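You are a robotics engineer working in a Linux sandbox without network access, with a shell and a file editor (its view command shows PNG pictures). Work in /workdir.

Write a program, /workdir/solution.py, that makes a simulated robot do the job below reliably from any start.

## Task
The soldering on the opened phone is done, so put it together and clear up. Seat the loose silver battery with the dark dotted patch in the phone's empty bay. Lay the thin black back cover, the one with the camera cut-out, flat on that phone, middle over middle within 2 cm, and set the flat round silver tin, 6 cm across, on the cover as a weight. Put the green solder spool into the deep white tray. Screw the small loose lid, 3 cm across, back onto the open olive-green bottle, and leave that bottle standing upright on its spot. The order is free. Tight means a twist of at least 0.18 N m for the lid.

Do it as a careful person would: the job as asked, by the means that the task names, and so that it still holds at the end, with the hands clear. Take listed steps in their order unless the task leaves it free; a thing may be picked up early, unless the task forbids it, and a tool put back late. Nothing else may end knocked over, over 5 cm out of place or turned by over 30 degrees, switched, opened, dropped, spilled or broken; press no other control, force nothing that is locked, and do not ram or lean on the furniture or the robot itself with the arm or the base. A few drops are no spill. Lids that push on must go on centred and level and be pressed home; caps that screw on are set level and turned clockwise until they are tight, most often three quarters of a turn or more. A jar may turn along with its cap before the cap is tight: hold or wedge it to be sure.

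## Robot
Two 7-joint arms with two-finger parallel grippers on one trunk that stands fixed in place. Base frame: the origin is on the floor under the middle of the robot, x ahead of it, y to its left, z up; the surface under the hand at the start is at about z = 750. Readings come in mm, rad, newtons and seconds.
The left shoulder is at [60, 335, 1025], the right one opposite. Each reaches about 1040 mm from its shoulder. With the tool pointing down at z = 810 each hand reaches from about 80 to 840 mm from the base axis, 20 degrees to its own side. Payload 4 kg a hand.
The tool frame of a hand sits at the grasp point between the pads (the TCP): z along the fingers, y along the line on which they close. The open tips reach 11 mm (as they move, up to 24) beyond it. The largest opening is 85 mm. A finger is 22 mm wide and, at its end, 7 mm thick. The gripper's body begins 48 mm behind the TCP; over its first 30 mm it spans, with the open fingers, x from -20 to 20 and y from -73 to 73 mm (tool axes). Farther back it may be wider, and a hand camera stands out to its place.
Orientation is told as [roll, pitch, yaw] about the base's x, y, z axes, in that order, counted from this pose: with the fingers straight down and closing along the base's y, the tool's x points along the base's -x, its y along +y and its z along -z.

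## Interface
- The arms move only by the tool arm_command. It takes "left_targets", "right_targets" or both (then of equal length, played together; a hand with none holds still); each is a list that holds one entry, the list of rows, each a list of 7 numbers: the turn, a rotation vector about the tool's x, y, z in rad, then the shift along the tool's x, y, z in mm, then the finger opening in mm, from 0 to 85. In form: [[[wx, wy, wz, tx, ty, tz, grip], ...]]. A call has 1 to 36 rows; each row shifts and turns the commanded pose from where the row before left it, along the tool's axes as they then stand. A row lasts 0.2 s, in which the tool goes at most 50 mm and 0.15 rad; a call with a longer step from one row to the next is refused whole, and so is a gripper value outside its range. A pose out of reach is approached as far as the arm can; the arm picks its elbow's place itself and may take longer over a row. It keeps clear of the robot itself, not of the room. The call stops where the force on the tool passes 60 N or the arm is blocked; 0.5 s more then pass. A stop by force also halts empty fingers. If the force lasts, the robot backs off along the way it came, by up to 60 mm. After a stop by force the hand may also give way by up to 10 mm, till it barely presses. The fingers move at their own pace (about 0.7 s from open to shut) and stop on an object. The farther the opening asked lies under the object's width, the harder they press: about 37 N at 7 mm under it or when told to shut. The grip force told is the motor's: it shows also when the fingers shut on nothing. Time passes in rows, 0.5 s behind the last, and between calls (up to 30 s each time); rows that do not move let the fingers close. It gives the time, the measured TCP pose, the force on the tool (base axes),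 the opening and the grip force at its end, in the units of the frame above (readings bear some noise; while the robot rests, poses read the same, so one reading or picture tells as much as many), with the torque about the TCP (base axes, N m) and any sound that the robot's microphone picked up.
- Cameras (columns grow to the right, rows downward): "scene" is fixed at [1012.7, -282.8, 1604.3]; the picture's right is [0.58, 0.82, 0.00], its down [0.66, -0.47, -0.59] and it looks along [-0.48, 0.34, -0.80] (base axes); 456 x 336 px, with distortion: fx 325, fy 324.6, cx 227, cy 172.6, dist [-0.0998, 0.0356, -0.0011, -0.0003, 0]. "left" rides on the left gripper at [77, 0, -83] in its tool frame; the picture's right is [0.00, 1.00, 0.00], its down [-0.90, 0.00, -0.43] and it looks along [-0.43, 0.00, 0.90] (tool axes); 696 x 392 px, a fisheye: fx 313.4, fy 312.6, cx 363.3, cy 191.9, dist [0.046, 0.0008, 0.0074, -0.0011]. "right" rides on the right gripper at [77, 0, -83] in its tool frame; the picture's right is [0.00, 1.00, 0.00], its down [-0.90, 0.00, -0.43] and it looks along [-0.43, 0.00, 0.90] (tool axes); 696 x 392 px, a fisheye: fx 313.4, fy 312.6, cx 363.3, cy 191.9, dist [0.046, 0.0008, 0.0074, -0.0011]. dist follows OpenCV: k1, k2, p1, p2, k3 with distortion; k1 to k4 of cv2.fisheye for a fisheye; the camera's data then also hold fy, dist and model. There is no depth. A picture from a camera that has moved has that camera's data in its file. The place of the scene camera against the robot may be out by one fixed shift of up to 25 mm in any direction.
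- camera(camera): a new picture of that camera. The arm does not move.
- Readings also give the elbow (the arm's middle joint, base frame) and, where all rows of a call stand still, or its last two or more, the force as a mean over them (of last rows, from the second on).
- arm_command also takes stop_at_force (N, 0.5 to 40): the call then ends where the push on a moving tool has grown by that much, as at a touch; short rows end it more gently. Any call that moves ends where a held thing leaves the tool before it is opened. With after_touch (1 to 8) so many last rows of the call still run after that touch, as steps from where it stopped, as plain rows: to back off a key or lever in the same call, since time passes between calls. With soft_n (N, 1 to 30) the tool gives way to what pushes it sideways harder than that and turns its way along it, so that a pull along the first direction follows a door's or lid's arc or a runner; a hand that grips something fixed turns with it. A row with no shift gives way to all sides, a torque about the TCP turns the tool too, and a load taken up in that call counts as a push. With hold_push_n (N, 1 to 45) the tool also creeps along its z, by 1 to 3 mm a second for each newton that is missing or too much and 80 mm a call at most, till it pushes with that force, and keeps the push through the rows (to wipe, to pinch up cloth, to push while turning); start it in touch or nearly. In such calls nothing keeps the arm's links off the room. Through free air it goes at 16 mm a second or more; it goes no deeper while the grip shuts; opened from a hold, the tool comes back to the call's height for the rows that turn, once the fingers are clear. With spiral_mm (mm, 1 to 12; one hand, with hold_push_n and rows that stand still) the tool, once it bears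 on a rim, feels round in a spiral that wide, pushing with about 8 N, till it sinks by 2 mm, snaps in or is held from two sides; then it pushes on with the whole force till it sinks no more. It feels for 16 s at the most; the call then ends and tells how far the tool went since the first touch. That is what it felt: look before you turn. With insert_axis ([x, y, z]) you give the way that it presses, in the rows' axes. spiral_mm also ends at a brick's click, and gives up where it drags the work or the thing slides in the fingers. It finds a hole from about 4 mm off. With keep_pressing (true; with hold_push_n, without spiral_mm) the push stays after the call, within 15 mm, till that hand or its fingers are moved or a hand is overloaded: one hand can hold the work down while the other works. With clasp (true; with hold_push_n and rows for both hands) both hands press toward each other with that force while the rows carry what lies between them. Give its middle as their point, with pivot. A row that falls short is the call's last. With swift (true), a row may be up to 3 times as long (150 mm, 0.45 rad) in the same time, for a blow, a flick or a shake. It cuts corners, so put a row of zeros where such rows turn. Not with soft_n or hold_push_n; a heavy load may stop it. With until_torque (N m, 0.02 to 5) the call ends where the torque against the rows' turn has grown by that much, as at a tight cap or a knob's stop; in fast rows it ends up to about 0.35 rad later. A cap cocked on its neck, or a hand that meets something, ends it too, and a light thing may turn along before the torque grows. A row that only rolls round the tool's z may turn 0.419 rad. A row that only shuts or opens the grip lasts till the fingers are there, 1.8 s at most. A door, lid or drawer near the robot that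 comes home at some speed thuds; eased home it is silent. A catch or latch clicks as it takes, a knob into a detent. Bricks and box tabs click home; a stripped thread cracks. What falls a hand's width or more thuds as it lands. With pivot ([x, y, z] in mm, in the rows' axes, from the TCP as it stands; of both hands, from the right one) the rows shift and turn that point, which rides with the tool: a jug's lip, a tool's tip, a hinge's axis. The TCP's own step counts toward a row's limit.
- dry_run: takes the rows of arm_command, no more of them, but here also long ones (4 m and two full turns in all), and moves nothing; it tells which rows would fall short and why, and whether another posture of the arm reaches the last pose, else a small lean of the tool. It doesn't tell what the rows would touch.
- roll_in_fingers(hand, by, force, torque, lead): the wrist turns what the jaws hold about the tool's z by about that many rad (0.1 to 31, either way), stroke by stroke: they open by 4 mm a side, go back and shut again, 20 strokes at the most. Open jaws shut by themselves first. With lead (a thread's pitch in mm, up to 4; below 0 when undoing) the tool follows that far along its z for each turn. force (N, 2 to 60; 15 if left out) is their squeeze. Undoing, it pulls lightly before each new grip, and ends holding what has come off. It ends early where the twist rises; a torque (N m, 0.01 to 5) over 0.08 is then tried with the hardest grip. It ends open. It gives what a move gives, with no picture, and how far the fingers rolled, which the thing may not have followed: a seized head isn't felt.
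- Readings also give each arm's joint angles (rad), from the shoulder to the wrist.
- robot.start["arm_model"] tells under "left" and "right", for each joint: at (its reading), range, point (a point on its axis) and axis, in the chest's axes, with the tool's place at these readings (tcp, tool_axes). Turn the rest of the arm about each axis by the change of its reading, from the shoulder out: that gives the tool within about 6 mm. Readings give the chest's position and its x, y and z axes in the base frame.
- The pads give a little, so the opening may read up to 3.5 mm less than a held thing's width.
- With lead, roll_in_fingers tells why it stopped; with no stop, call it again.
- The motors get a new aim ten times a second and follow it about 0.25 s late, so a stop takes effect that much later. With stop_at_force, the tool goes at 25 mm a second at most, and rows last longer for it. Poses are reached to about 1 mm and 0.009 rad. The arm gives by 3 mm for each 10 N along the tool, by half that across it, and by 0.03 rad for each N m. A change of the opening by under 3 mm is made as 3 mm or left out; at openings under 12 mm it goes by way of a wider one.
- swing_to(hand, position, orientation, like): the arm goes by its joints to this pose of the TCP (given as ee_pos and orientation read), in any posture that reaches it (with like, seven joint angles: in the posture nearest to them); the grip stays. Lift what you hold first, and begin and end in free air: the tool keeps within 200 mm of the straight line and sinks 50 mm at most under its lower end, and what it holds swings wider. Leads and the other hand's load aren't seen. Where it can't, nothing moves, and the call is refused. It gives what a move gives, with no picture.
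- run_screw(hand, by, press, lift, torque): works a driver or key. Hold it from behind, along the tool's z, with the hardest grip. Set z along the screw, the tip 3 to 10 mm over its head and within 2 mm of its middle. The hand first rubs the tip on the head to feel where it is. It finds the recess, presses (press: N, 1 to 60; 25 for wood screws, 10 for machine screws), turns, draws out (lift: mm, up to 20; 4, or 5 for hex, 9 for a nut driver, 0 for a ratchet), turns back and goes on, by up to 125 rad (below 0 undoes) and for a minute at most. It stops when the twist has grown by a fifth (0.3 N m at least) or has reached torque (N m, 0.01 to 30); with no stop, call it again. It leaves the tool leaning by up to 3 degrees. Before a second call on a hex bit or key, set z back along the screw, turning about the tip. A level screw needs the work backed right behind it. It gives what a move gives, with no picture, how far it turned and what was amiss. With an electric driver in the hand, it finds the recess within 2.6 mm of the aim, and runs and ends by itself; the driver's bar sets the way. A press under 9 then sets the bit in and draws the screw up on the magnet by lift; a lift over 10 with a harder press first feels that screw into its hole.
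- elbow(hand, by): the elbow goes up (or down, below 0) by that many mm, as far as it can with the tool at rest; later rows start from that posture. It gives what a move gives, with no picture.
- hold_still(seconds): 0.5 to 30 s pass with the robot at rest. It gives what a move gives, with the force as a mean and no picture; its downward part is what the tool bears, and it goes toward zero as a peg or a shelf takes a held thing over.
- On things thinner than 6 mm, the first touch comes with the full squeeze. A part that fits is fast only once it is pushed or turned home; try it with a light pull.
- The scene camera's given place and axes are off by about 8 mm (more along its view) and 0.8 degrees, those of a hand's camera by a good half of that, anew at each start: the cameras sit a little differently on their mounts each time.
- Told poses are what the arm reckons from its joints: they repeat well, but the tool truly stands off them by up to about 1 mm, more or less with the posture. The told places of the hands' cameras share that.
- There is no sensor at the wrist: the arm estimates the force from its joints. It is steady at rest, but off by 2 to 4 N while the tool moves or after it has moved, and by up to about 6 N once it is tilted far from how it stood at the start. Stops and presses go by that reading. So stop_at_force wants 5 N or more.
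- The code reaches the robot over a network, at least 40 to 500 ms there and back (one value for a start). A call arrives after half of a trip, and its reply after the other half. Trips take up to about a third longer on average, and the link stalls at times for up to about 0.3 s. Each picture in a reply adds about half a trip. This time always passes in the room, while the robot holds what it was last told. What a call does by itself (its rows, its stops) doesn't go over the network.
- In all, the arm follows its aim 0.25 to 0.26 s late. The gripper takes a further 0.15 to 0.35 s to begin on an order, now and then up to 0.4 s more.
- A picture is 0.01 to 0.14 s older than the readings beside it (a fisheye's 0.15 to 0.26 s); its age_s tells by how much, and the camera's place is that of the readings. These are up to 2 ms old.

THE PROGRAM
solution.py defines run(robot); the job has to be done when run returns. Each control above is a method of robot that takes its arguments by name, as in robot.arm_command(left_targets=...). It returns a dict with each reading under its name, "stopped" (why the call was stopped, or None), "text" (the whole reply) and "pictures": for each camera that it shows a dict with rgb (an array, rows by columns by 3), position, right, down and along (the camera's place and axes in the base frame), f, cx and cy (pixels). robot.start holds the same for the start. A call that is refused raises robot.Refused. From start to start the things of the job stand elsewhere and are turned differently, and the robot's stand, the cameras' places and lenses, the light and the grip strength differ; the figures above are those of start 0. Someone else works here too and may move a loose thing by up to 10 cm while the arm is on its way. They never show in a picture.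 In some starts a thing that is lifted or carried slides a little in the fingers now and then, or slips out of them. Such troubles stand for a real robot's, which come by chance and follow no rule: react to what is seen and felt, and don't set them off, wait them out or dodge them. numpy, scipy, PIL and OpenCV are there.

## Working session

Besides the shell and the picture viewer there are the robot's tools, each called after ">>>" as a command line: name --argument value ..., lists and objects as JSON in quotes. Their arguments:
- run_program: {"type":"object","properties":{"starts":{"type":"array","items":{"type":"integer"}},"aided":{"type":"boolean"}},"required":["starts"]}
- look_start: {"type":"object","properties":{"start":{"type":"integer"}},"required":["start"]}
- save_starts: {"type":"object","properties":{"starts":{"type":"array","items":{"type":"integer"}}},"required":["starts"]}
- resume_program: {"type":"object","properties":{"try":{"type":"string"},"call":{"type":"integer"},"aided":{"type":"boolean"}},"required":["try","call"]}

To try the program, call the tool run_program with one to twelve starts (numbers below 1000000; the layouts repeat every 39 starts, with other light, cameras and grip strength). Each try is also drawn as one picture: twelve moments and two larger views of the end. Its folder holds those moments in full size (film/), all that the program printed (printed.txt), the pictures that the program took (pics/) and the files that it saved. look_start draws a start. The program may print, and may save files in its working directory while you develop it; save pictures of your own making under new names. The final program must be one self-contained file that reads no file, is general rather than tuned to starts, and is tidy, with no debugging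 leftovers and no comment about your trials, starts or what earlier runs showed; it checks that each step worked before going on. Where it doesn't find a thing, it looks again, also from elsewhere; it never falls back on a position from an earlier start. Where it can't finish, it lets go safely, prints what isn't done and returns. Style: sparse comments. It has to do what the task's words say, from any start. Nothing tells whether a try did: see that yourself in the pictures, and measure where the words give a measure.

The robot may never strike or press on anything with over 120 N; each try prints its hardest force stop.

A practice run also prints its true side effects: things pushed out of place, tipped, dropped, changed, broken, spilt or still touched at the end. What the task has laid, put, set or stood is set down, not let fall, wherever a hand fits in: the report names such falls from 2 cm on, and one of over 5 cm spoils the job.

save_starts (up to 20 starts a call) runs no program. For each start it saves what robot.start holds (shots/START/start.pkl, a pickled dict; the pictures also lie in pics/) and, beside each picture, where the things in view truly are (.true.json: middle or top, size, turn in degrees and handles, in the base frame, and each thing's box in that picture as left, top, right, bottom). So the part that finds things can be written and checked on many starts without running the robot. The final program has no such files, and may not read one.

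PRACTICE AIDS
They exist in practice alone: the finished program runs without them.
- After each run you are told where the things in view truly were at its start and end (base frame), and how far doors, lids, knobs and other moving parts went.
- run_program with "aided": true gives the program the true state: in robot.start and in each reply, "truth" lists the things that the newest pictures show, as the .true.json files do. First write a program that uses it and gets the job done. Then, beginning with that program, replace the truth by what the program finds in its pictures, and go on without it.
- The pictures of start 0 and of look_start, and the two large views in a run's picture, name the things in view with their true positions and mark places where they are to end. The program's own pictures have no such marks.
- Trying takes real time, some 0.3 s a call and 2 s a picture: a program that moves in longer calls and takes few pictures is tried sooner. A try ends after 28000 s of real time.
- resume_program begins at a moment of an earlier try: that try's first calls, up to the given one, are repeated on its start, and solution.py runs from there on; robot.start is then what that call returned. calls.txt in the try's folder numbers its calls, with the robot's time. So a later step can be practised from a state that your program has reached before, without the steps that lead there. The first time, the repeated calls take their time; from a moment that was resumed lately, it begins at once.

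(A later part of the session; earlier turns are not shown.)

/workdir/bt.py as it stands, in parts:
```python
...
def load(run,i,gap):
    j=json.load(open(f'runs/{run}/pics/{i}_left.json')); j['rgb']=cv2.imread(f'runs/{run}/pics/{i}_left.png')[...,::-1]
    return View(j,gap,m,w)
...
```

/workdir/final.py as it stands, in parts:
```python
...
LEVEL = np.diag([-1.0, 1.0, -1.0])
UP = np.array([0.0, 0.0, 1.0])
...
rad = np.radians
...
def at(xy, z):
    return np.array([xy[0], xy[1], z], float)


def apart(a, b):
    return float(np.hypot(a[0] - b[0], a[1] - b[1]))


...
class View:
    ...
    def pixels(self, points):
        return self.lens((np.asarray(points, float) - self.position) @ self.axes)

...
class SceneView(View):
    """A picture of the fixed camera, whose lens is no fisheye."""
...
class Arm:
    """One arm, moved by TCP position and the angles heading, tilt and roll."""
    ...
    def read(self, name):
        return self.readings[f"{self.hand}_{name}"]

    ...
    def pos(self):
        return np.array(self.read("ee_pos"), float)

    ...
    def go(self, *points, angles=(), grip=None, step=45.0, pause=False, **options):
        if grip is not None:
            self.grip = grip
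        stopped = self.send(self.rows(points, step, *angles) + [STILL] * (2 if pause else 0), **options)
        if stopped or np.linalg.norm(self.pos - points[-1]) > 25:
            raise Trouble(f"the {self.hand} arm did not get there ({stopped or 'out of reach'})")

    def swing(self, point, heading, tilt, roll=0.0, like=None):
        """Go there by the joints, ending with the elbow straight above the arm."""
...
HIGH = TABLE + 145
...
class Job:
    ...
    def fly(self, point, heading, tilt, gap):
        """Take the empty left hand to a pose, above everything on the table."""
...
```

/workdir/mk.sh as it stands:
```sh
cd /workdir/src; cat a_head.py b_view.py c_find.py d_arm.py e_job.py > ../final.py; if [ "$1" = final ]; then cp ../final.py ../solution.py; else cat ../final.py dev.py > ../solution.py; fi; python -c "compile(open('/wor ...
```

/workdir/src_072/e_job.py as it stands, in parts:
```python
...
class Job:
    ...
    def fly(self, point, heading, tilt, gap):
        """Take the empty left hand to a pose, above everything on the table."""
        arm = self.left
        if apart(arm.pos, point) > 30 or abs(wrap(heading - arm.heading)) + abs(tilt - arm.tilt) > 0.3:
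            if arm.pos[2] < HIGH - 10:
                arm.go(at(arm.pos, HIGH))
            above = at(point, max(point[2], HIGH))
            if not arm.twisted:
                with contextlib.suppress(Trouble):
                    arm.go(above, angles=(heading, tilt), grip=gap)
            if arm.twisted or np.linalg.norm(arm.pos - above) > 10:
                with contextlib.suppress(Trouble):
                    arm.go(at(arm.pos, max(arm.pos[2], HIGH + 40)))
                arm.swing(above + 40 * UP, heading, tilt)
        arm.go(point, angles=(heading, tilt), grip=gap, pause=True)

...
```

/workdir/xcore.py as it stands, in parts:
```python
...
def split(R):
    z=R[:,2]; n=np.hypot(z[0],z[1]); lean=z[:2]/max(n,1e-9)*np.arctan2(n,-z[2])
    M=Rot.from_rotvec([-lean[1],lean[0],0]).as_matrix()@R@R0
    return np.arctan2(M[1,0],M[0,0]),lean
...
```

View /workdir/v/l192.png

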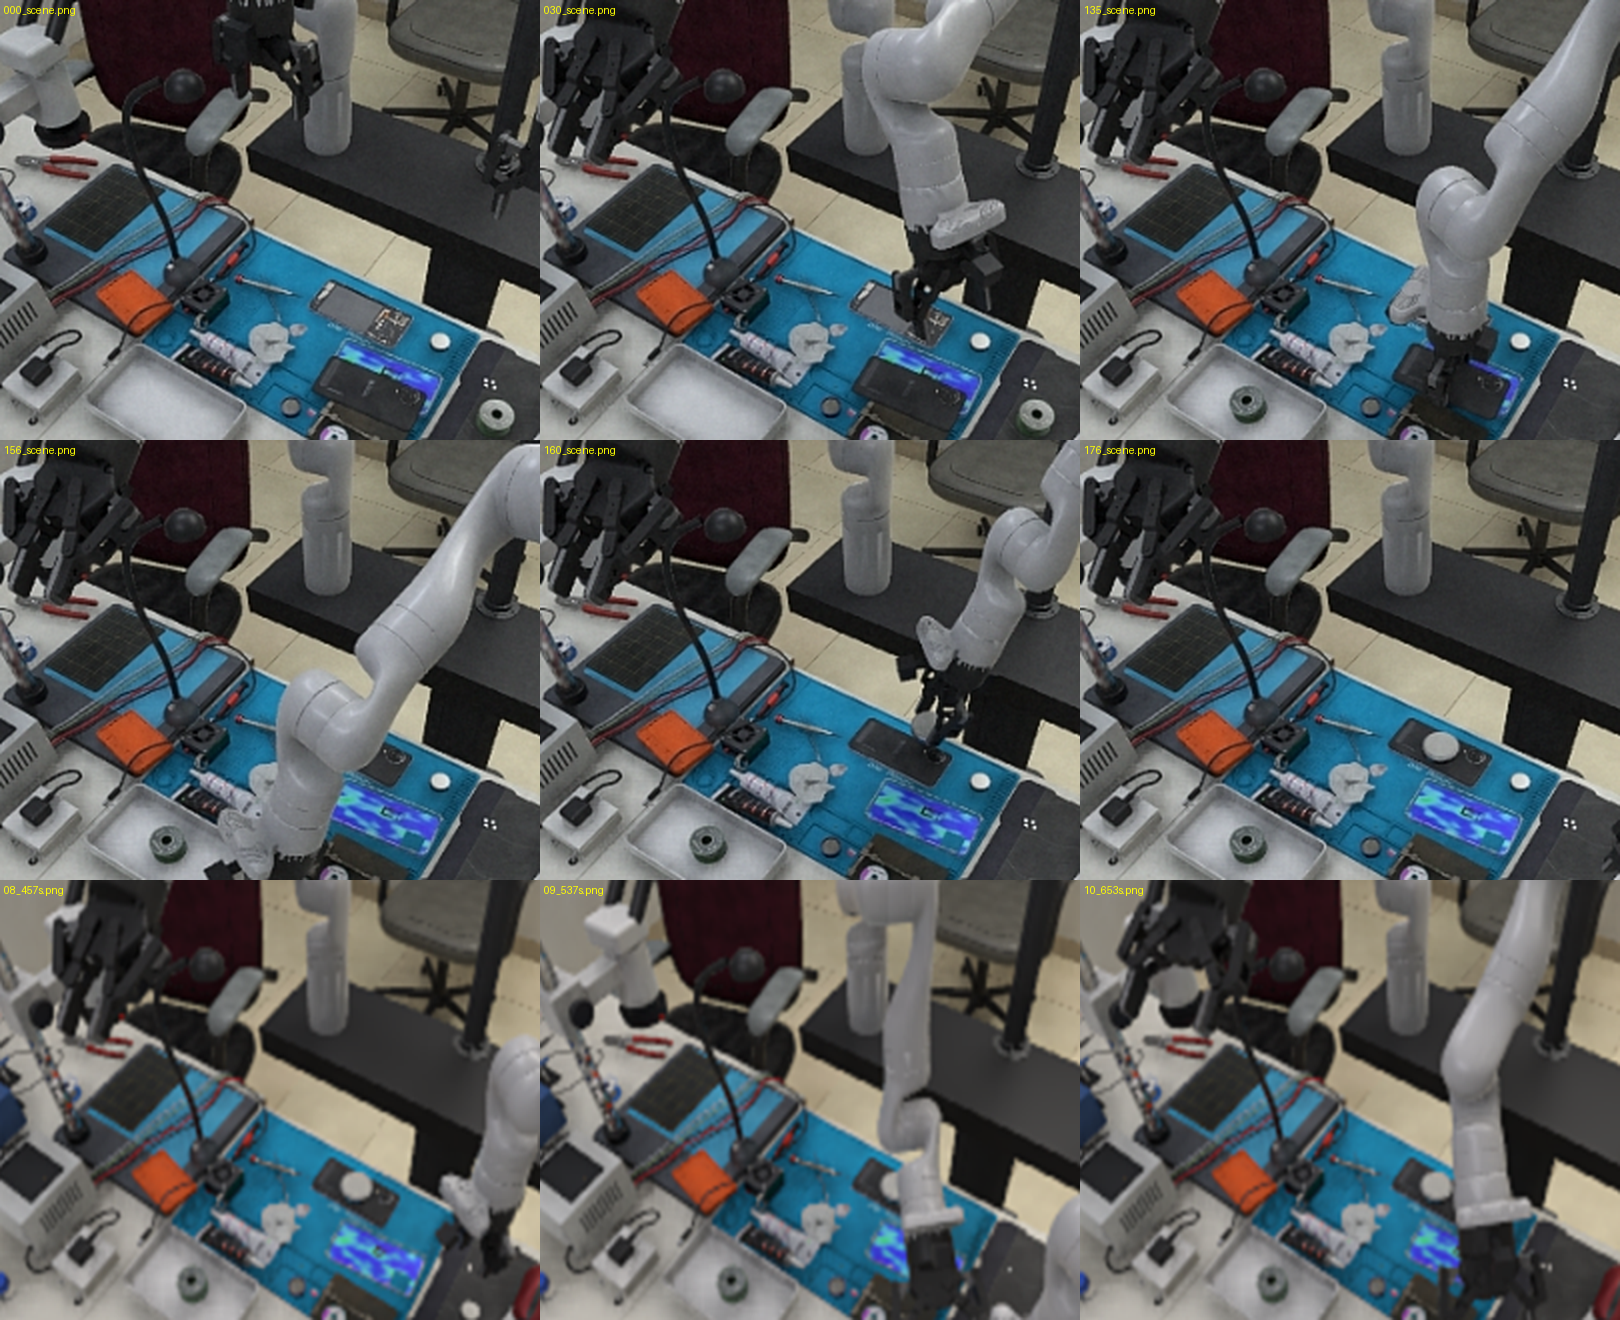

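```bash
cd /workdir && cat > lamp.py <<'E'
import sys, glob, json, numpy as np, cv2
from PIL import Image
import final as F
heads={183:(521,-330),184:(471,-280),185:(421,-330),186:(471,-230),187:(421,-330),188:(471,-280),189:(471,-330),190:(471,-280),191:(471,-230),192:(471,-280)}
for s,h in heads.items():
    fs=sorted(glob.glob(f'runs/072_start{s}/pics/*_scene.png'))
    j=json.load(open(fs[0][:-4]+'.json')); j['rgb']=np.array(Image.open(fs[0]).convert('RGB'))
    v=F.SceneView(j,0)
    out=[]
    for name,p in (('head',(*h,1115)),('base',(h[0]+40,h[1]-51,810))):
        u,w=np.round(v.pixels(np.array(p,float))).astype(int)
        if not (16<u<440 and 16<w<320): out.append(name+' out of view'); continue
        g=lambda f: cv2.resize(np.array(Image.open(f).convert('L'),np.float32)[w-14:w+15,u-14:u+15],None,fx=8,fy=8,interpolation=cv2.INTER_CUBIC)
        t=g(fs[0])[32:-32,32:-32]; r=[]
        for f in fs[1:]:
            m=cv2.matchTemplate(g(f),t,cv2.TM_CCOEFF_NORMED); _,mx,_,loc=cv2.minMaxLoc(m)
            r.append('%s:(%.1f,%.1f)'%(f.split('/')[-1][:3],(loc[0]-32)/8,(loc[1]-32)/8) if mx>0.8 else '-')
        out.append(name+' '+' '.join(r))
    print(s); print('  '+'\n  '.join(out))
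E
python lamp.py
```

```text
183
  head 029:(0.0,0.0) 040:(0.0,0.0) 045:(0.0,0.0) 061:(0.0,0.0) 073:(0.0,0.0) 076:(0.0,0.0) 131:(0.0,0.0) 142:(0.0,0.0) 152:(-0.1,0.0) 163:(0.0,0.0) 167:(0.0,0.0) 183:(0.0,0.0)
  base 029:(0.0,0.0) 040:(0.0,0.0) 045:(0.0,0.0) 061:(0.0,0.0) 073:(0.0,0.0) 076:(0.0,0.0) 131:(0.0,0.0) 142:(0.0,0.0) 152:(0.0,0.0) 163:(0.0,0.0) 167:(0.0,0.0) 183:(0.0,0.0)
184
  head 030:(-0.1,0.0) 041:(-0.1,0.1) 046:(-0.1,0.0) 062:(-0.1,0.1) 074:(-0.1,0.1) 093:(-0.1,0.1) 110:(-0.1,0.0) 130:(-0.1,0.0) 141:(-0.1,0.0) 168:(-0.1,0.0) 179:(-0.1,0.1) 183:(-0.1,0.0) 201:(-0.1,0.0)
  base 030:(0.0,0.0) 041:(0.0,0.0) 046:(0.0,0.0) 062:(0.0,0.0) 074:(0.0,0.0) 093:(0.0,0.0) 110:(0.0,0.0) 130:(0.0,0.0) 141:(0.0,0.0) 168:(0.0,0.0) 179:(0.0,0.0) 183:(0.0,0.0) 201:(0.0,0.0)
185
  head - - - - - - - - - - - -
  base 030:(0.0,0.0) 041:(0.0,0.0) 046:(0.0,0.0) 062:(0.0,0.0) 074:(0.0,0.0) 077:(0.0,0.0) 101:(0.0,0.0) 112:(0.0,0.0) 122:(0.0,0.0) 133:(0.0,0.0) 137:(0.0,0.0) 153:(0.0,0.0)
186
  head 030:(0.0,0.0) 040:(0.0,0.0) 045:(0.0,0.0) 060:(0.0,0.0) 072:(0.0,0.0) 076:(0.0,0.0) 097:(0.0,0.0) 108:(0.0,0.0) 118:(0.0,0.0) 129:(0.0,0.0) 133:(0.0,0.0) 170:(0.0,0.0) 180:(0.0,0.0) 183:(0.0,0.0)
  base 030:(0.0,0.0) 040:(0.0,0.0) 045:(0.0,0.0) 060:(0.0,0.0) 072:(0.0,0.0) 076:(0.0,0.0) 097:(0.0,0.0) 108:(0.0,0.0) 118:(0.0,0.0) 129:(0.0,0.0) 133:(0.0,0.0) 170:(0.0,0.0) 180:(0.0,0.0) 183:(0.0,0.0)
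187
  head - - - - - - - - - - - - - - - -
  base 030:(0.0,0.0) 041:(0.0,0.0) 046:(-0.4,0.5) 061:(0.0,0.0) 073:(0.0,0.0) 090:(0.0,0.0) 106:(0.0,0.0) 109:(0.0,0.0) 129:(0.0,0.0) 140:(0.0,0.0) 150:(0.0,0.0) 161:(0.0,0.0) 165:(0.0,0.0) 202:(0.0,0.0) 211:(0.0,0.0) 214:(0.0,0.0)
188
  head 030:(0.0,0.0) 041:(0.0,0.0) 046:(0.0,0.0) 062:(0.0,0.0) 074:(0.0,0.0) 077:(0.0,0.0) 101:(0.0,0.0) 124:(0.0,0.0) 139:(0.0,0.0) 149:(0.0,0.0) 160:(0.0,0.0) 164:(0.0,0.0) 180:(0.0,0.0)
  base 030:(0.0,0.0) 041:(0.0,0.0) 046:(0.0,0.0) 062:(0.0,0.0) 074:(0.0,0.0) 077:(0.0,0.0) 101:(0.0,0.0) 124:(0.0,0.0) 139:(0.0,0.0) 149:(0.0,0.0) 160:(0.0,0.0) 164:(0.0,0.0) 180:(0.0,0.0)
189
  head out of view
  base 030:(0.0,0.0) 041:(0.0,0.0) - 062:(0.0,0.0) 074:(0.0,0.0) 077:(0.0,0.0) 115:(0.0,0.0) - 136:(0.0,0.0) 147:(0.0,0.0) 151:(0.0,0.0) 167:(0.0,0.0)
190
  head 029:(0.0,0.0) 040:(0.0,0.0) 045:(0.0,0.0) 060:(0.0,0.0) 072:(0.0,0.0) 076:(0.0,0.0) 100:(0.0,0.0) 111:(0.0,0.0) 121:(0.0,-0.1) 132:(0.0,0.0) 136:(0.0,0.0) 152:(0.0,0.0)
  base 029:(0.0,0.0) 040:(0.0,0.0) 045:(0.0,0.0) 060:(0.0,0.0) 072:(0.0,0.0) 076:(0.0,0.0) 100:(0.0,0.0) 111:(0.0,0.0) 121:(0.0,0.0) 132:(0.0,0.0) 136:(0.0,0.0) 152:(0.0,0.0)
191
  head - - - - - - - - - - - - - - -
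  base 031:(0.0,0.0) 042:(0.0,0.0) 047:(0.0,0.0) 063:(0.0,0.0) 091:(0.0,0.0) 108:(0.0,0.0) 111:(0.0,0.0) 134:(0.0,0.0) 145:(0.0,0.0) 155:(0.0,0.0) 166:(0.0,0.0) 170:(0.0,0.0) 207:(0.0,0.0) 216:(0.0,0.0) 219:(0.0,0.0)
192
  head 030:(0.0,0.1) 053:(0.0,0.1) 064:(0.0,0.1) 069:(0.0,0.1) 086:(0.5,-0.4) 098:(0.5,-0.4) 101:(0.5,-0.4) 124:(0.5,-0.4) 135:(0.5,-0.4) 145:(0.5,-0.4) 156:(0.5,-0.4) 160:(0.5,-0.4) 176:(0.5,-0.4)
  base 030:(0.0,0.0) 053:(0.0,0.0) 064:(0.0,0.0) - 086:(0.2,-0.1) 098:(0.2,-0.1) 101:(0.2,-0.1) 124:(0.2,-0.1) 135:(0.2,-0.1) 145:(0.2,-0.1) 156:(0.2,-0.1) 160:(0.2,-0.1) 176:(0.2,-0.1)
```

```bash
cd /workdir && sed -n 62,90p runs/072_start192/calls.txt | tr '\n' ';'; echo; ls runs/072_start192/pics | grep png | awk -F_ '$1>=64 && $1<=90' | tr '\n' ' '; python - <<'E'
import json,glob,numpy as np
import final as F
for f in sorted(glob.glob('runs/072_start192/pics/*_left.json')):
    n=int(f.split('/')[-1][:3])
    if 60<=n<=92:
        j=json.load(open(f))
        A=np.array([j['right'],j['down'],j['along']]).T
        to_camera = np.array([[0, 1, 0], [-0.903, 0, -0.43], [-0.43, 0, 0.903]])
        T=A@to_camera
        tcp=np.array(j['position'])-T@F.CAMERA
        print(n,tcp.round(),'heading',np.degrees(np.arctan2(T[0,1],-T[1,1])).round(),'tilt',np.degrees(np.arctan2(T[2,0],-T[2,2])).round(),'wrist',(tcp-T[:,2]*309.5).round())
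E
```

```text
62 134.4 s camera;63 135.3 s camera;64 137.1 s arm_command;65 138.4 s arm_command;66 146.9 s swing_to;67 149.0 s arm_command;68 149.5 s camera;69 152.0 s camera;70 153.7 s arm_command;71 160.3 s arm_command;72 162.2 s arm_command;73 162.7 s camera;74 164.5 s arm_command;75 168.6 s arm_command;76 170.0 s arm_command;77 171.7 s arm_command;78 173.3 s arm_command;79 173.9 s camera;80 176.9 s arm_command;81 178.2 s arm_command;82 178.7 s camera;83 182.0 s arm_command;84 182.5 s camera;85 184.1 s arm_command;86 187.8 s arm_command;87 189.4 s arm_command;88 191.4 s arm_command;89 193.2 s arm_command;90 193.9 s camera;
064_scene.png 066_left.png 069_scene.png 077_left.png 078_left.png 085_left.png 086_scene.png 66 [ 659. -150.  841.] heading -28.0 tilt 28.0 wrist [ 529.  -81. 1113.]
77 [ 692. -168.  842.] heading -28.0 tilt 28.0 wrist [ 561.  -99. 1114.]
78 [ 692. -168.  842.] heading -28.0 tilt 28.0 wrist [ 561.  -99. 1114.]
85 [420. -36. 829.] heading -89.0 tilt -0.0 wrist [ 421.  -36. 1139.]
91 [612. 222. 840.] heading 109.0 tilt 0.0 wrist [ 613.  221. 1149.]
```

View /workdir/runs/072_start192/pics/069_scene.png

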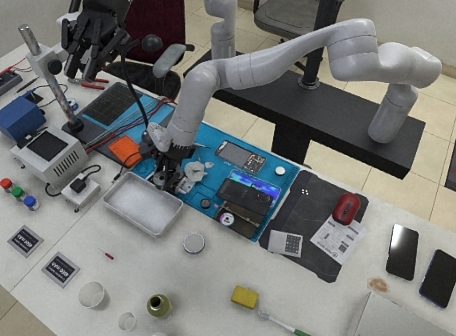

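```bash
cd /workdir && for d in runs/0{41,42,49,52,53,61,62,64,72}_start*; do n=$(grep -c swing_to $d/calls.txt); [ $n -gt 4 ] && echo -n "$(basename $d):$n  "; done; echo; sed -n 20,70p runs/072_start192/calls.txt | tr '\n' ';'; echo; cat src/dev.py
```

```text
041_start120:5  041_start127:5  042_start44:11  042_start66:5  049_start137:11  049_start140:6  049_start142:5  049_start144:6  049_start146:5  052_start156:5  053_start164:6  061_start169:6  061_start200:5  061_start239:6  062_start173:13  062_start175:6  062_start178:6  062_start181:5  062_start182:6  064_start151:5  064_start160:6  072_start192:5  
20 40.5 s camera;21 44.3 s arm_command;22 45.9 s arm_command;23 46.4 s camera;24 58.1 s camera;25 62.8 s arm_command;26 64.7 s arm_command;27 65.1 s camera;28 66.9 s arm_command;29 72.0 s arm_command;30 73.2 s arm_command;31 75.0 s arm_command;32 76.9 s arm_command;33 78.7 s arm_command;34 80.6 s arm_command;35 82.7 s arm_command;36 85.8 s arm_command;37 87.5 s arm_command;38 88.0 s camera;39 91.7 s arm_command;40 93.4 s arm_command;41 93.9 s camera;42 95.6 s camera;43 97.8 s arm_command;44 100.0 s arm_command;45 100.4 s camera;46 102.3 s arm_command;47 107.2 s arm_command;48 108.5 s arm_command;49 110.3 s arm_command;50 112.6 s arm_command;51 113.1 s camera;52 117.6 s arm_command;53 118.1 s camera;54 120.0 s arm_command;55 120.5 s camera;56 122.8 s arm_command;57 124.3 s arm_command;58 128.5 s arm_command;59 130.0 s arm_command;60 131.8 s arm_command;61 133.9 s arm_command;62 134.4 s camera;63 135.3 s camera;64 137.1 s arm_command;65 138.4 s arm_command;66 146.9 s swing_to;67 149.0 s arm_command;68 149.5 s camera;69 152.0 s camera;70 153.7 s arm_command;


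import pickle as _pk, traceback as _tb, sys as _sys
_real_run = run
_NAMES={'lid on edge':'lid','fallen bottle':'flux bottle','battery':'phone battery','phone':'opened phone','cover':'back cover','lid':'lid','tin':'alcohol pad tin','spool':'solder spool','bottle':'flux bottle','tray':'white tray'}
_TRACE=[]
def _note(*a): _TRACE.append(' '.join(str(x) for x in a))
class Spy:
    def __init__(s,rb): s.rb=rb; s.start=rb.start; s.Refused=rb.Refused; s.log=[('start',{},rb.start)]; s.truth={}; s.t=0; s.upd(rb.start)
    def upd(s,r):
        s.t=r.get('t',s.t)
        for t in r.get('truth',[]):
            if not (t['name']=='lid' and t['centre'][0]>900): s.truth[t['name']]=t
    def __getattr__(s,n):
        f=getattr(s.rb,n)
        def g(**k):
            r=f(**k); s.log.append((n,k,r)); s.upd(r)
            fr=_sys._getframe(1); names=[]
            while fr:
                if fr.f_code.co_name not in('call','send','g','attempt','chain','run','<module>','_run_code','_run_module_as_main'): names.append(fr.f_code.co_name)
                fr=fr.f_back
                if len(names)>3: break
            if n=='camera': _note(len(s.log)-1,'  pic',names[1:3])
            else:
                h=k.get('hand') or ('left' if 'left_targets' in k else 'right')
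                _note(len(s.log)-1,'t%.0f'%s.t,h[0],'<'.join(names[:3]),r[h+'_ee_pos'],'F',r[h+'_wrist_force'],'g',r[h+'_finger_gap'],'q',np.round(r[h+'_joint angles'],1).tolist() if n!='arm_command' else '',(r['stopped'] or '')[:70],r.get('fingers rolled',''),r.get('strokes',''),*['SOUND '+str(b) for a,b in r.items() if 'sound' in a or 'heard' in a or 'micro' in a])
            return r
        return g
_SPY=[None]
_locate=locate
_settle=settle
def settle(shape,views,f): return _rep(shape,views,_settle(shape,views,f),'SET')
def locate(shape,views,*a,**k): return _rep(shape,views,_locate(shape,views,*a,**k),'LOC')
def _rep(shape,views,f,tag):
    t=_SPY[0].truth.get(_NAMES[shape.name]); e=''
    if t: c=t.get('top',t.get('centre')); e='err %s %.1f ztrue %s tilt %s'%(np.round(f.xy-c[:2],1),np.degrees(wrap(f.yaw-rad(t.get('yaw',0)))) if shape.period else 0,t.get('foot_top_z'),t.get('tilt'))
    _note('     '+tag,shape.name,len(views),'%.2f'%f.score,np.round(f.xy,1),'%.1f z%.1f'%(np.degrees(f.yaw),f.z),np.round(np.degrees(f.lean)) if f.lean.any() else '',e,'LOW' if f.score<shape.enough+.05 else '')
    return f
_Job=Job
class Job(_Job):
    def __init__(s,rb): super().__init__(rb); _SPY.append(s)
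    def attempt(s,step): _note('=====',step.__name__); return super().attempt(step)
    def glance(s):
        n=len(s.sightings); super().glance()
        if len(s.sightings)>n: _note('     SIGHTING',np.round(s.sightings[-1]),'known',np.round(s.known['bottle'].xy),'true',_SPY[0].truth.get('flux bottle',{}).get('centre'))
    def let_go(s): _note('!!!!! let_go',_sys.exc_info()[1]); return super().let_go()
def run(robot):
    rb=_SPY[0]=Spy(robot)
    try: _real_run(rb)
    except Exception: _tb.print_exc()
    print('t',rb.t)
    _pk.dump(rb.log,open('log.pkl','wb')); open('trace.txt','w').write('\n'.join(_TRACE))
    j=_SPY[-1]; _pk.dump((j.mount,j.white),open('cal.pkl','wb'))
```

```bash
cd /workdir && cat > src/exp192.py <<'E'


def run(robot):
    rd = dict(robot.start)
    arm = Arm(robot, 'left', rd)
    def tell(tag):
        r = robot.camera(camera='scene')
        print(tag, arm.pos, 'q', arm.read('joint angles'), 'elbow', arm.read('elbow'), 'hd', np.degrees(arm.heading), 'tilt', np.degrees(arm.tilt), arm.twisted,
              {t['name']: t.get('centre') for t in r.get('truth', []) if 'lamp' in t['name']})
    tell('start')
    arm.go(at(arm.pos, HIGH)); tell('up')
    arm.go(at(arm.pos, HIGH + 40)); tell('up2')
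    arm.swing(np.array([420, -36, HIGH + 40]), rad(-89), 0.0); tell('swung')
E
cat final.py src/exp192.py > solution.py; cat xcore.py | head -30; grep -ln "arm_model" *.py | head
```

```text
import time, pickle
import numpy as np, cv2
from scipy.spatial.transform import Rotation as Rot
R0=np.diag([-1.,1.,-1.]); D=np.radians
SH={'left':np.array([60,335.]),'right':np.array([60,-335.])}
def ori(r,h): return Rot.from_euler('xyz',r[h+'_orientation']).as_matrix()@R0
def tool(yaw=0.,lean=(0,0)):
    return (Rot.from_rotvec([lean[1],-lean[0],0])*Rot.from_rotvec([0,0,yaw])).as_matrix()@R0
def split(R):
    z=R[:,2]; n=np.hypot(z[0],z[1]); lean=z[:2]/max(n,1e-9)*np.arctan2(n,-z[2])
    M=Rot.from_rotvec([-lean[1],lean[0],0]).as_matrix()@R@R0
    return np.arctan2(M[1,0],M[0,0]),lean
def wrap(a): return (a+np.pi)%(2*np.pi)-np.pi
class X:
    def __init__(s,robot):
        s.rb=robot; s.r=robot.start; s.grip={h:min(85,robot.start[h+'_finger_gap']) for h in SH}; s.log=[]
        s.aim={h:(s.pos(h),s.R(h)) for h in SH}
    def pos(s,h='left'): return np.array(s.r[h+'_ee_pos'],float)
    def R(s,h='left'): return ori(s.r,h)
    def sync(s,h='left'): s.aim[h]=(s.pos(h),s.R(h))
    def show(s,tag,h='left'):
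        r=s.r; print(tag,'t',r['t'],r[h+'_ee_pos'],r[h+'_orientation'],'F',r[h+'_wrist_force'],'T',r[h+'_torque'],'g',r[h+'_finger_gap'],r[h+'_gripper_force'],'q7',r[h+'_joint angles'][6],(r['stopped'] or '')[8:75],s.extra())
    def extra(s):
        return [l for l in s.r['text'].split('\n') if not l.startswith(('hardest','stops so','left_','right_','chest','t:','left joints','right joints','stopped'))]
    def az(s,p,h): return np.arctan2(*(np.array(p[:2])-SH[h])[::-1])
    def cmd(s,rows,h='left',**k):
        s.r=s.rb.arm_command(**{h+'_targets':[[[float(v) for v in r] for r in rows]]},**k); s.log.append(('cmd',None,s.r)); return s.r
    def go(s,p,yaw=None,lean=None,h='left',g=None,step=45,rest=0,near=False,turn=.14,**k):
        if g is not None: s.grip[h]=g
        p0,Rc=s.aim[h]; y0,l0=split(Rc); p=np.array(p,float)
```

>>> resume_program --try "072_start192" --call 63 --aided true

```text
start 192: the program ran to its end; ended at 149 s after 7 calls; force stops 0; side effects: none; picture: runs/073_start192/film.png
truly, at the start (base frame, mm): phone battery middle [616.0, 221.0, 754.0], turned -71.0 degrees; phone battery bay top [424.0, -55.0, 755.0], turned -90.0 degrees; back cover middle [550.0, 53.0, 765.0], turned -85.0 degrees; opened phone middle [424.0, -37.0, 756.0], turned -90.0 degrees; alcohol pad tin middle [747.0, 10.0, 757.0], turned -119.0 degrees; solder spool middle [493.0, 230.0, 765.0], turned -110.0 degrees; white tray top [729.0, -183.0, 753.0], turned -90.0 degrees; flux bottle middle [932.0, 42.0, 791.0], turned 2.0 degrees; lamp head middle [471.0, -280.0, 1115.0], turned to -0.0 degrees (shut 0.0, open 50.0); gooseneck lamp middle [511.0, -331.0, 947.0], turned -90.0 degrees; lid middle [410.0, 100.0, 758.0], turned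 -90.0 degrees; secondary mouse button middle [455.0, 309.0, 771.0], turned to -0.0 degrees (shut 0.0, open 2.0); computer mouse middle [426.0, 326.0, 771.0], turned -91.0 degrees; mouse pad middle [506.0, 265.0, 751.0], turned -90.0 degrees; primary mouse button middle [456.0, 343.0, 771.0], turned to -0.0 degrees (shut 0.0, open 2.0); precision screwdriver middle [459.0, -183.0, 762.0], turned 15.0 degrees
truly, at the end (base frame, mm): phone battery middle [616.0, 221.0, 754.0], turned -71.0 degrees; phone battery bay top [424.0, -55.0, 755.0], turned -90.0 degrees; back cover middle [550.0, 53.0, 765.0], turned -85.0 degrees; opened phone middle [424.0, -37.0, 756.0], turned -90.0 degrees; alcohol pad tin middle [747.0, 10.0, 757.0], turned -119.0 degrees; solder spool middle [724.0, -184.0, 767.0], turned -107.0 degrees; white tray top [729.0, -183.0, 753.0], turned -90.0 degrees; flux bottle middle [932.0, 42.0, 791.0], turned 2.0 degrees; opening pick middle [501.0, -104.0, 753.0], turned -123.0 degrees; silicone repair mat middle [507.0, -77.0, 753.0], turned -90.0 degrees; sim card holder middle [498.0, 65.0, 755.0], turned -85.0 degrees; phone case middle [512.0, 56.0, 758.0], turned -85.0 degrees; lid middle [410.0, 100.0, 758.0], turned -90.0 degrees; tweezers middle [470.0, -178.0, 755.0], turned -130.0 degrees; crumpled tissue middle [554.0, -122.0, 763.0]; tweezers leg middle [478.0, -175.0, 755.0], turned to -0.0 degrees (shut 0.0, open 4.0)
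truly, parts that move: lamp head turns from 0 (shut) to 50 (open) degrees: -0 at the start, -0 to -0 on the way, -0 at the end; secondary mouse button turns from 0 (shut) to 2 (open) degrees: -0 at the start, -0 to -0 on the way, -0 at the end; primary mouse button turns from 0 (shut) to 2 (open) degrees: -0 at the start, -0 to -0 on the way, -0 at the end; holder jaw slides from 0 (shut) to 35 (open) mm: -0 at the start, -0 to -0 on the way, -0 at the end; heating plate switch slides from 0 (shut) to 8 (open) mm: -0 at the start, -0 to -0 on the way, -0 at the end; heat dial turns from 0 (shut) to 180 (open) degrees: 0 at the start, 0 to 0 on the way, 0 at the end; fan rotor turns from 0 (shut) to 360 (open) degrees: 0 at the start, 0 to 0 on the way, 0 at the end; tweezers leg turns from 0 (shut) to 4 (open) degrees: -0 at the start, -0 to -0 on the way, -0 at the end
start [ 693.2 -167.5  842. ] q [0.438, 1.197, -0.843, 0.86, -2.023, -0.935, 2.435] elbow [415.9, 171.0, 1183.0] hd -28.169045396137417 tilt 28.361458759794097 True {}
up [ 693.1 -167.4  895.4] q [0.443, 1.147, -0.887, 0.798, -2.059, -1.031, 2.501] elbow [408.1, 173.1, 1201.9] hd -28.169045396137417 tilt 28.3614587597941 True {}
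up2 [ 693.9 -167.1  933.9] q [0.459, 1.119, -0.915, 0.724, -2.082, -1.112, 2.557] elbow [401.1, 171.1, 1213.0] hd -28.169045396137417 tilt 28.361458759794107 True {}
swung [419.8 -36.5 935.2] q [0.911, 0.574, 0.201, 1.442, -0.126, 1.136, 0.866] elbow [205.0, 152.0, 1377.0] hd -89.12946664842318 tilt 0.28647947051461237 False {}
```

```bash
cd /workdir && sh mk.sh final && ls runs/073_start192/pics | grep png | tr '\n' ' '; cat > lamp2.py <<'E'
import sys, glob, json, numpy as np, cv2
from PIL import Image
def shift(a,b,u,w,r=14):
    g=lambda im: cv2.resize(im[w-r:w+r+1,u-r:u+r+1],None,fx=8,fy=8,interpolation=cv2.INTER_CUBIC)
    m=cv2.matchTemplate(g(b),g(a)[32:-32,32:-32],cv2.TM_CCOEFF_NORMED); _,mx,_,loc=cv2.minMaxLoc(m)
    return (loc[0]-32)/8,(loc[1]-32)/8,round(mx,2)
L=lambda f: np.array(Image.open(f).convert('L'),np.float32)
a=L('runs/072_start192/pics/000_scene.png')
for f in sorted(glob.glob('runs/073_start192/pics/*scene.png')): print(f, shift(a,L(f),152,43))
E
python lamp2.py; python -c "
from PIL import Image
import glob
for f in ['runs/062_start175/film/'+x for x in sorted(__import__('os').listdir('runs/062_start175/film'))][:1]: print(Image.open(f).size)
"; ls runs/062_start175/pics | head -5; ls runs/062_start175
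```

```text
1463 ../final.py
081_left.png 083_scene.png 085_scene.png 087_scene.png 090_scene.png runs/073_start192/pics/083_scene.png (0.125, 0.0, 0.95)
runs/073_start192/pics/085_scene.png (0.125, 0.0, 0.95)
runs/073_start192/pics/087_scene.png (-0.375, -0.125, 0.88)
runs/073_start192/pics/090_scene.png (0.125, 0.0, 0.95)
(640, 400)
000_left.json
000_left.png
000_right.json
000_right.png
000_scene.json
calls.txt
film
film.png
pics
printed.txt
solution.py
```

View /workdir/runs/073_start192/film.png

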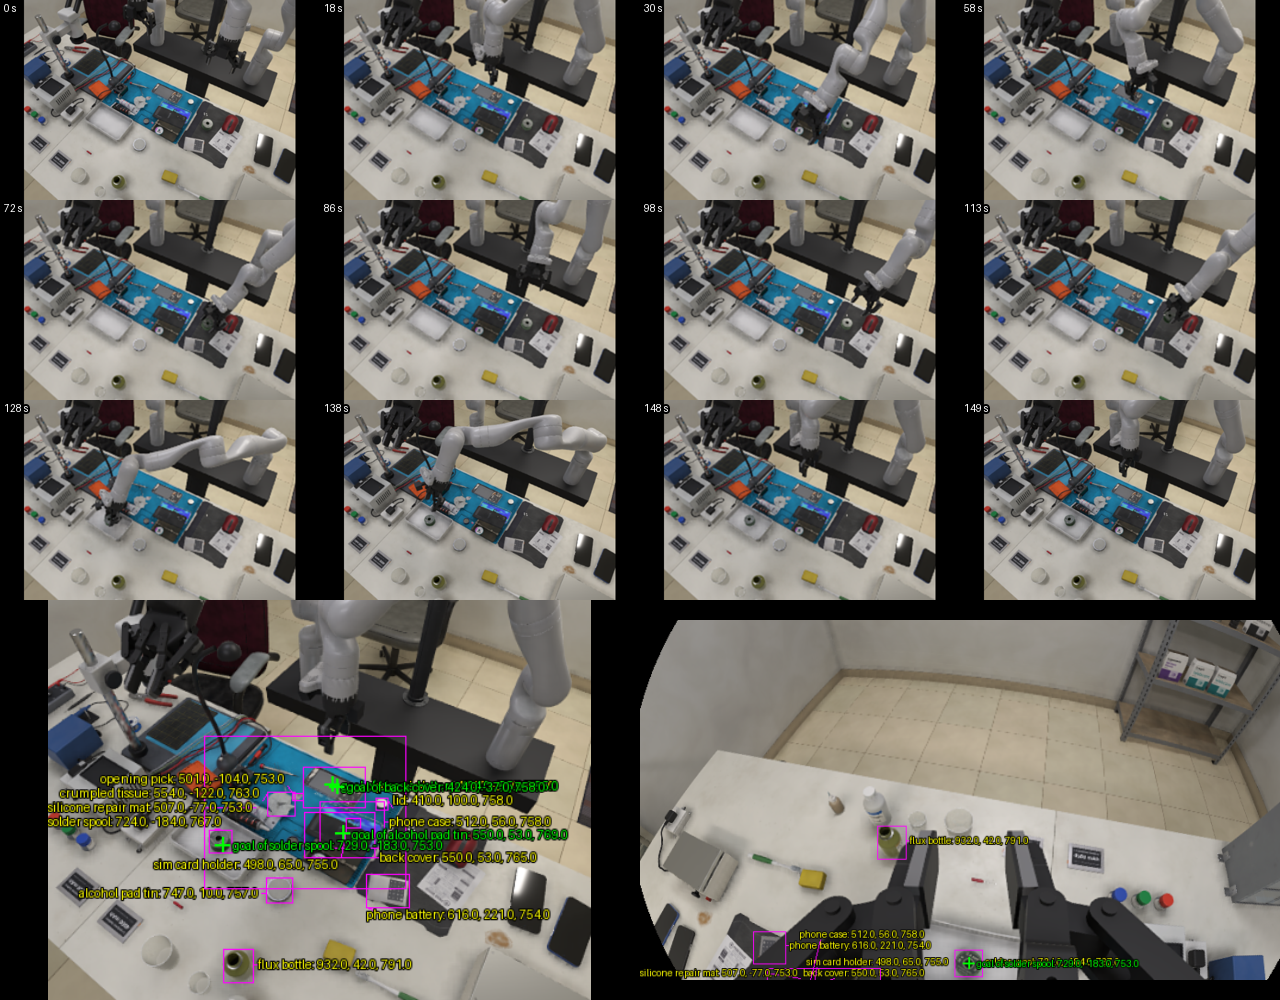

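```bash
cd /workdir && cat runs/073_start192/calls.txt | tail -9; ls runs/073_start192/film; python - <<'E'
import pickle,glob,numpy as np
from scipy.spatial.transform import Rotation as R
s=pickle.load(open(glob.glob('shots/*/start.pkl')[0],'rb'))
m=s['arm_model']['left']; print(m if len(str(m))<2500 else list(m)); print(s['chest position'])
E
```

```text
62 134.4 s camera
63 135.3 s camera
64 136.1 s camera
65 137.8 s arm_command
66 138.3 s camera
67 139.8 s arm_command
68 140.3 s camera
69 148.3 s swing_to
70 148.9 s camera
00_0s.png
01_18s.png
02_30s.png
03_58s.png
04_72s.png
05_86s.png
06_98s.png
07_113s.png
08_128s.png
09_138s.png
10_148s.png
11_149s.png
{'at': [-0.65677, 0.40509, -1.15035, 1.40831, 0.36949, 1.56137, 2.67664], 'range': [[-3.05433, 3.05433], [-2.19911, 2.19911], [-3.05433, 3.05433], [0.03491, 2.53073], [-3.05433, 3.05433], [-2.04204, 2.04204], [-3.05433, 3.05433]], 'point': [[60.0, 330.0, -128.4], [56.7, 334.3, 0.0], [118.5, 389.9, 193.3], [181.5, 435.2, 389.0], [365.2, 336.5, 389.2], [459.8, 288.8, 388.1], [459.7, 288.9, 220.7]], 'axis': [[0.0, 0.0, -1.0], [-0.6106, 0.7919, 0.0], [0.3122, 0.2407, 0.919], [0.4152, 0.8356, -0.3598], [0.8938, -0.4484, -0.01], [0.4484, 0.8938, 0.0013], [0.0, 0.0015, -1.0]], 'slides': [False, False, False, False, False, False, False], 'tcp': [459.7, 289.1, 78.6], 'tool_axes': [[-1.0, 0.0, 0.0], [0.0, 1.0, 0.0015], [0.0, 0.0015, -1.0]]}
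[0.0, 0.0, 1024.8]
```

```bash
cd /workdir && cat > fk.py <<'E'
import pickle,glob,numpy as np
from scipy.spatial.transform import Rotation as R
s=pickle.load(open(glob.glob('shots/*/start.pkl')[0],'rb'))
def fk(q,hand='left'):
    m=s['arm_model'][hand]; P=np.array(m['point']+[m['tcp']],float); A=np.array(m['axis'],float); T=np.array(m['tool_axes'],float).T
    for i in range(7):
        r=R.from_rotvec(A[i]/np.linalg.norm(A[i])*(q[i]-m['at'][i])).as_matrix()
        P[i+1:]=(P[i+1:]-P[i])@r.T+P[i]; A[i+1:]=A[i+1:]@r.T; T=r@T
    return P+[0,0,1024.8],T
if __name__=='__main__':
    a=np.array([0.459, 1.119, -0.915, 0.724, -2.082, -1.112, 2.557]); b=np.array([0.911, 0.574, 0.201, 1.442, -0.126, 1.136, 0.866])
    for t in np.linspace(0,1,11):
        P,T=fk(a+t*(b-a)); print(round(t,1),P[-1].round(),'wrist',P[5].round(),'z',T[:,2].round(2),'to head',np.linalg.norm(P[-1]-[471,-280,1115]).round(), 'to neck xy',np.linalg.norm(P[-1,:2]-[511,-331]).round())
E
python fk.py
```

```text
0.0 [ 693. -168.  934.] wrist [ 564.  -98. 1206.] z [ 0.42 -0.22 -0.88] to head 308.0 to neck xy 245.0
0.1 [ 737. -201.  988.] wrist [ 536. -114. 1207.] z [ 0.65 -0.28 -0.71] to head 305.0 to neck xy 260.0
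0.2 [ 748. -247. 1049.] wrist [ 512. -124. 1207.] z [ 0.76 -0.4  -0.51] to head 286.0 to neck xy 251.0
0.3 [ 725. -300. 1099.] wrist [ 491. -128. 1207.] z [ 0.75 -0.55 -0.35] to head 255.0 to neck xy 216.0
0.4 [ 675. -346. 1122.] wrist [ 474. -127. 1208.] z [ 0.65 -0.71 -0.28] to head 214.0 to neck xy 164.0
0.5 [ 611. -374. 1114.] wrist [ 459. -122. 1210.] z [ 0.49 -0.81 -0.31] to head 169.0 to neck xy 109.0
0.6 [ 548. -372. 1078.] wrist [ 448. -112. 1213.] z [ 0.32 -0.84 -0.44] to head 125.0 to neck xy 55.0
0.7 [ 495. -334. 1026.] wrist [ 439.  -98. 1219.] z [ 0.18 -0.76 -0.62] to head 106.0 to neck xy 16.0
0.8 [ 458. -260.  976.] wrist [ 432.  -80. 1226.] z [ 0.09 -0.58 -0.81] to head 141.0 to neck xy 88.0
0.9 [ 435. -157.  941.] wrist [ 426.  -59. 1235.] z [ 0.03 -0.32 -0.95] to head 215.0 to neck xy 189.0
1.0 [420. -36. 935.] wrist [ 421.  -35. 1245.] z [-0.   -0.01 -1.  ] to head 307.0 to neck xy 308.0
```

```bash
cd /workdir && for d in runs/0{41,42,49,52,53,61,62,64}_start*; do [ -f $d/trace.txt ] && grep -B2 " l swing<fly" $d/trace.txt | grep -v "^--" | awk -v n=$(basename $d) '/swing<fly/{print n, "FROM", prev, "TO", $0} {prev=$1" "$4" "$5$6$7}' | sed 's/F \[[^]]*\]//' | cut -c1-230; done
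```

```text
041_start120 FROM 131 go<fly<look_round [772.8,169.0,935.0] TO 132 t227 l swing<fly<look_round [773.8, 169.7, 965.5]  g 85.1 q [0.5, 0.9, 0.5, 0.7, -0.2, 1.2, -0.6]   
041_start127 FROM 138 go<fly<look_round [351.0,32.4,934.6] TO 139 t239 l swing<fly<look_round [571.5, 141.9, 965.8]  g 77.9 q [0.6, 0.5, 0.2, 1.6, 0.2, 0.8, -0.9]   
042_start66 FROM 186 go<fly<visit [524.6,237.1,933.9] TO 187 t439 l swing<fly<visit [522.6, 238.8, 934.1]  g 85.1 q [-0.9, 0.7, -0.8, 2.0, -0.7, 0.6, 2.0]   
049_start140 FROM 118 go<fly<visit [800.7,150.9,935.1] TO 119 t239 l swing<fly<visit [801.6, 151.4, 934.8]  g 84.8 q [0.2, 0.7, -0.0, 1.5, -1.8, -0.0, 1.8]   
049_start140 FROM 138 go<fly<visit [603.6,222.9,934.8] TO 139 t277 l swing<fly<visit [358.7, 150.0, 935.7]  g 85.1 q [0.4, 0.2, -0.1, 2.0, 0.0, 0.9, -0.0]   
049_start142 FROM 141 go<fly<visit [708.3,205.0,934.7] TO 142 t259 l swing<fly<visit [709.8, 203.5, 934.1]  g 85.1 q [0.2, 0.6, -0.0, 1.9, -0.0, -0.2, 0.0]   
049_start144 FROM 172 go<fly<visit [497.5,236.7,935.2] TO 173 t353 l swing<fly<visit [499.4, 236.2, 935.0]  g 85.2 q [-0.9, 0.7, -0.8, 2.0, -0.7, 0.6, 2.1]   
049_start144 FROM 194 go<fly<look_round [723.7,-101.1,934.7] TO 195 t397 l swing<fly<look_round [724.7, -100.5, 955.3]  g 85.2 q [0.9, 1.0, 0.6, 0.6, -0.2, 1.1, -0.7]   
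049_start146 FROM 133 go<fly<look_round [674.2,-62.5,935.5] TO 134 t294 l swing<fly<look_round [674.9, -61.4, 965.6]  g 85.2 q [0.8, 0.9, 0.5, 0.8, -0.2, 1.2, -0.6]   
052_start156 FROM 146 go<fly<look_round [547.4,146.1,935.1] TO 147 t292 l swing<fly<look_round [547.8, 145.7, 966.1]  g 85.1 q [0.6, 0.4, 0.2, 1.7, 0.2, 0.8, -0.9]   
061_start200 FROM 68 go<fly<visit [375.9,19.6,934.7] TO 69 t148 l swing<fly<visit [372.7, -34.8, 934.5]  g 85.0 q [0.8, 0.5, -0.0, 1.6, 0.0, 1.1, 0.7]   
064_start151 FROM 220 go<fly<survey [530.9,239.4,939.8] TO 221 t361 l swing<fly<survey [533.8, 239.9, 978.9]  g 85.0 q [0.0, 0.6, -0.1, 1.3, -0.1, 1.4, 2.4]   
```

```bash
cd /workdir && python - <<'E'
p='src/e_job.py'; s=open(p).read()
old="""                with contextlib.suppress(Trouble):
                    arm.go(at(arm.pos, max(arm.pos[2], HIGH + 40)))
                arm.swing(above + 40 * UP, heading, tilt)
"""
new="""                # A swing strays from its line, so it begins in front of the arm's own shoulder.
                with contextlib.suppress(Trouble):
                    arm.go(*(np.maximum(arm.pos, (0, y, HIGH + 40)) for y in (-np.inf, 200)))
                arm.swing(above + 40 * UP, heading, tilt)
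"""
assert old in s
new="""                # A swing strays from its line, so it begins in front of the arm's own shoulder.
                x, y, z = *arm.pos[:2], max(arm.pos[2], HIGH + 40)
                with contextlib.suppress(Trouble):
                    arm.go(at((x, y), z), at((x, max(y, 200)), z))
                arm.swing(above + 40 * UP, heading, tilt)
"""
open(p,'w').write(s.replace(old,new))
E
python - <<'E'
import pickle,numpy as np,sys
sys.path.insert(0,'/workdir')
import os; os.chdir('/workdir')
for d,n in (('049_start144',195),('049_start146',134),('061_start200',69),('041_start127',139)):
    log=pickle.load(open(f'runs/{d}/log.pkl','rb'))
    print(d)
    for i in range(n-4,n+2):
        name,k,r=log[i]; print('  ',i,name,r['t'],r['left_ee_pos'],np.round(r['left_joint angles'],1),{a:np.round(b,2).tolist() for a,b in k.items() if a in('position','orientation')})
E
```

```text
049_start144
   191 arm_command 380.5 [781.0, -15.4, 850.3] [-0.   1.2 -0.9  1.4 -1.1 -0.6  1.7] {}
   192 arm_command 382.1 [780.1, -15.7, 893.5] [-0.   1.1 -0.9  1.4 -1.3 -0.6  1.8] {}
   193 arm_command 383.7 [724.3, -100.5, 913.3] [ 0.5  1.2 -1.   0.7 -1.8 -1.3  2. ] {}
   194 arm_command 385.2 [723.7, -101.1, 934.7] [ 0.5  1.2 -1.   0.7 -1.8 -1.3  2. ] {}
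   195 swing_to 397.0 [724.7, -100.5, 955.3] [ 0.9  1.   0.6  0.6 -0.2  1.1 -0.7] {'position': [724.5, -100.82, 954.73], 'orientation': [0.0, 0.52, -3.09]}
   196 arm_command 398.2 [724.2, -101.4, 914.7] [ 0.9  1.1  0.5  0.7 -0.2  1.  -0.7] {}
049_start146
   130 arm_command 278.6 [750.5, -0.7, 881.7] [ 0.2  0.9 -0.4  1.5 -1.  -0.3  1.2] {}
   131 arm_command 279.9 [750.1, -1.2, 895.0] [ 0.2  0.8 -0.4  1.5 -1.1 -0.2  1.3] {}
   132 arm_command 283.0 [674.4, -62.0, 925.3] [ 0.5  1.  -0.5  0.8 -2.4 -1.2  2.2] {}
   133 arm_command 284.2 [674.2, -62.5, 935.5] [ 0.5  1.  -0.5  0.8 -2.4 -1.2  2.2] {}
   134 swing_to 293.8 [674.9, -61.4, 965.6] [ 0.8  0.9  0.5  0.8 -0.2  1.2 -0.6] {'position': [674.59, -61.41, 965.65], 'orientation': [0.0, 0.35, -3.09]}
   135 arm_command 295.4 [673.8, -61.3, 925.9] [ 0.8  0.9  0.5  0.9 -0.2  1.1 -0.6] {}
061_start200
   65 arm_command 135.6 [383.2, 287.2, 925.8] [ 1.8 -0.7  1.4  2.3  0.7  0.7  0.1] {}Traceback (most recent call last):
  File "<stdin>", line 8, in <module>
KeyError: 't'
```

```bash
cd /workdir && sh mk.sh final && cat > src/exp192.py <<'E'


def run(robot):
    class Spy:
        start, Refused = robot.start, robot.Refused
        def __getattr__(s, n):
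            def g(**k):
                r = getattr(robot, n)(**k)
                print(n, r.get('t'), r['left_ee_pos'], np.round(r['left_joint angles'], 1).tolist(), r['left_elbow'], r['stopped'])
                return r
            return g
    job = Job(Spy())
    cases = [((693, -167), (420, -36, 829), [0, 0, rad(-89 + 180)]), ((781, -15), (724.5, -100.8, 914.7), [0, .52, -3.09]), ((750, -1), (674.6, -61.4, 925.6), [0, .35, -3.09])]
    _, point, o = min(cases, key=lambda c: apart(c[0], job.left.pos))
    R = Rotation.from_euler('xyz', o).as_matrix() @ LEVEL
    heading, tilt = np.arctan2(R[0, 1], -R[1, 1]), np.arctan2(R[2, 0], -R[2, 2])
    print(np.degrees([heading, tilt]))
    job.fly(np.array(point, float), heading, tilt, 85)
    robot.camera(camera='scene')
E
cat final.py src/exp192.py > solution.py
```

```text
1465 ../final.py
```

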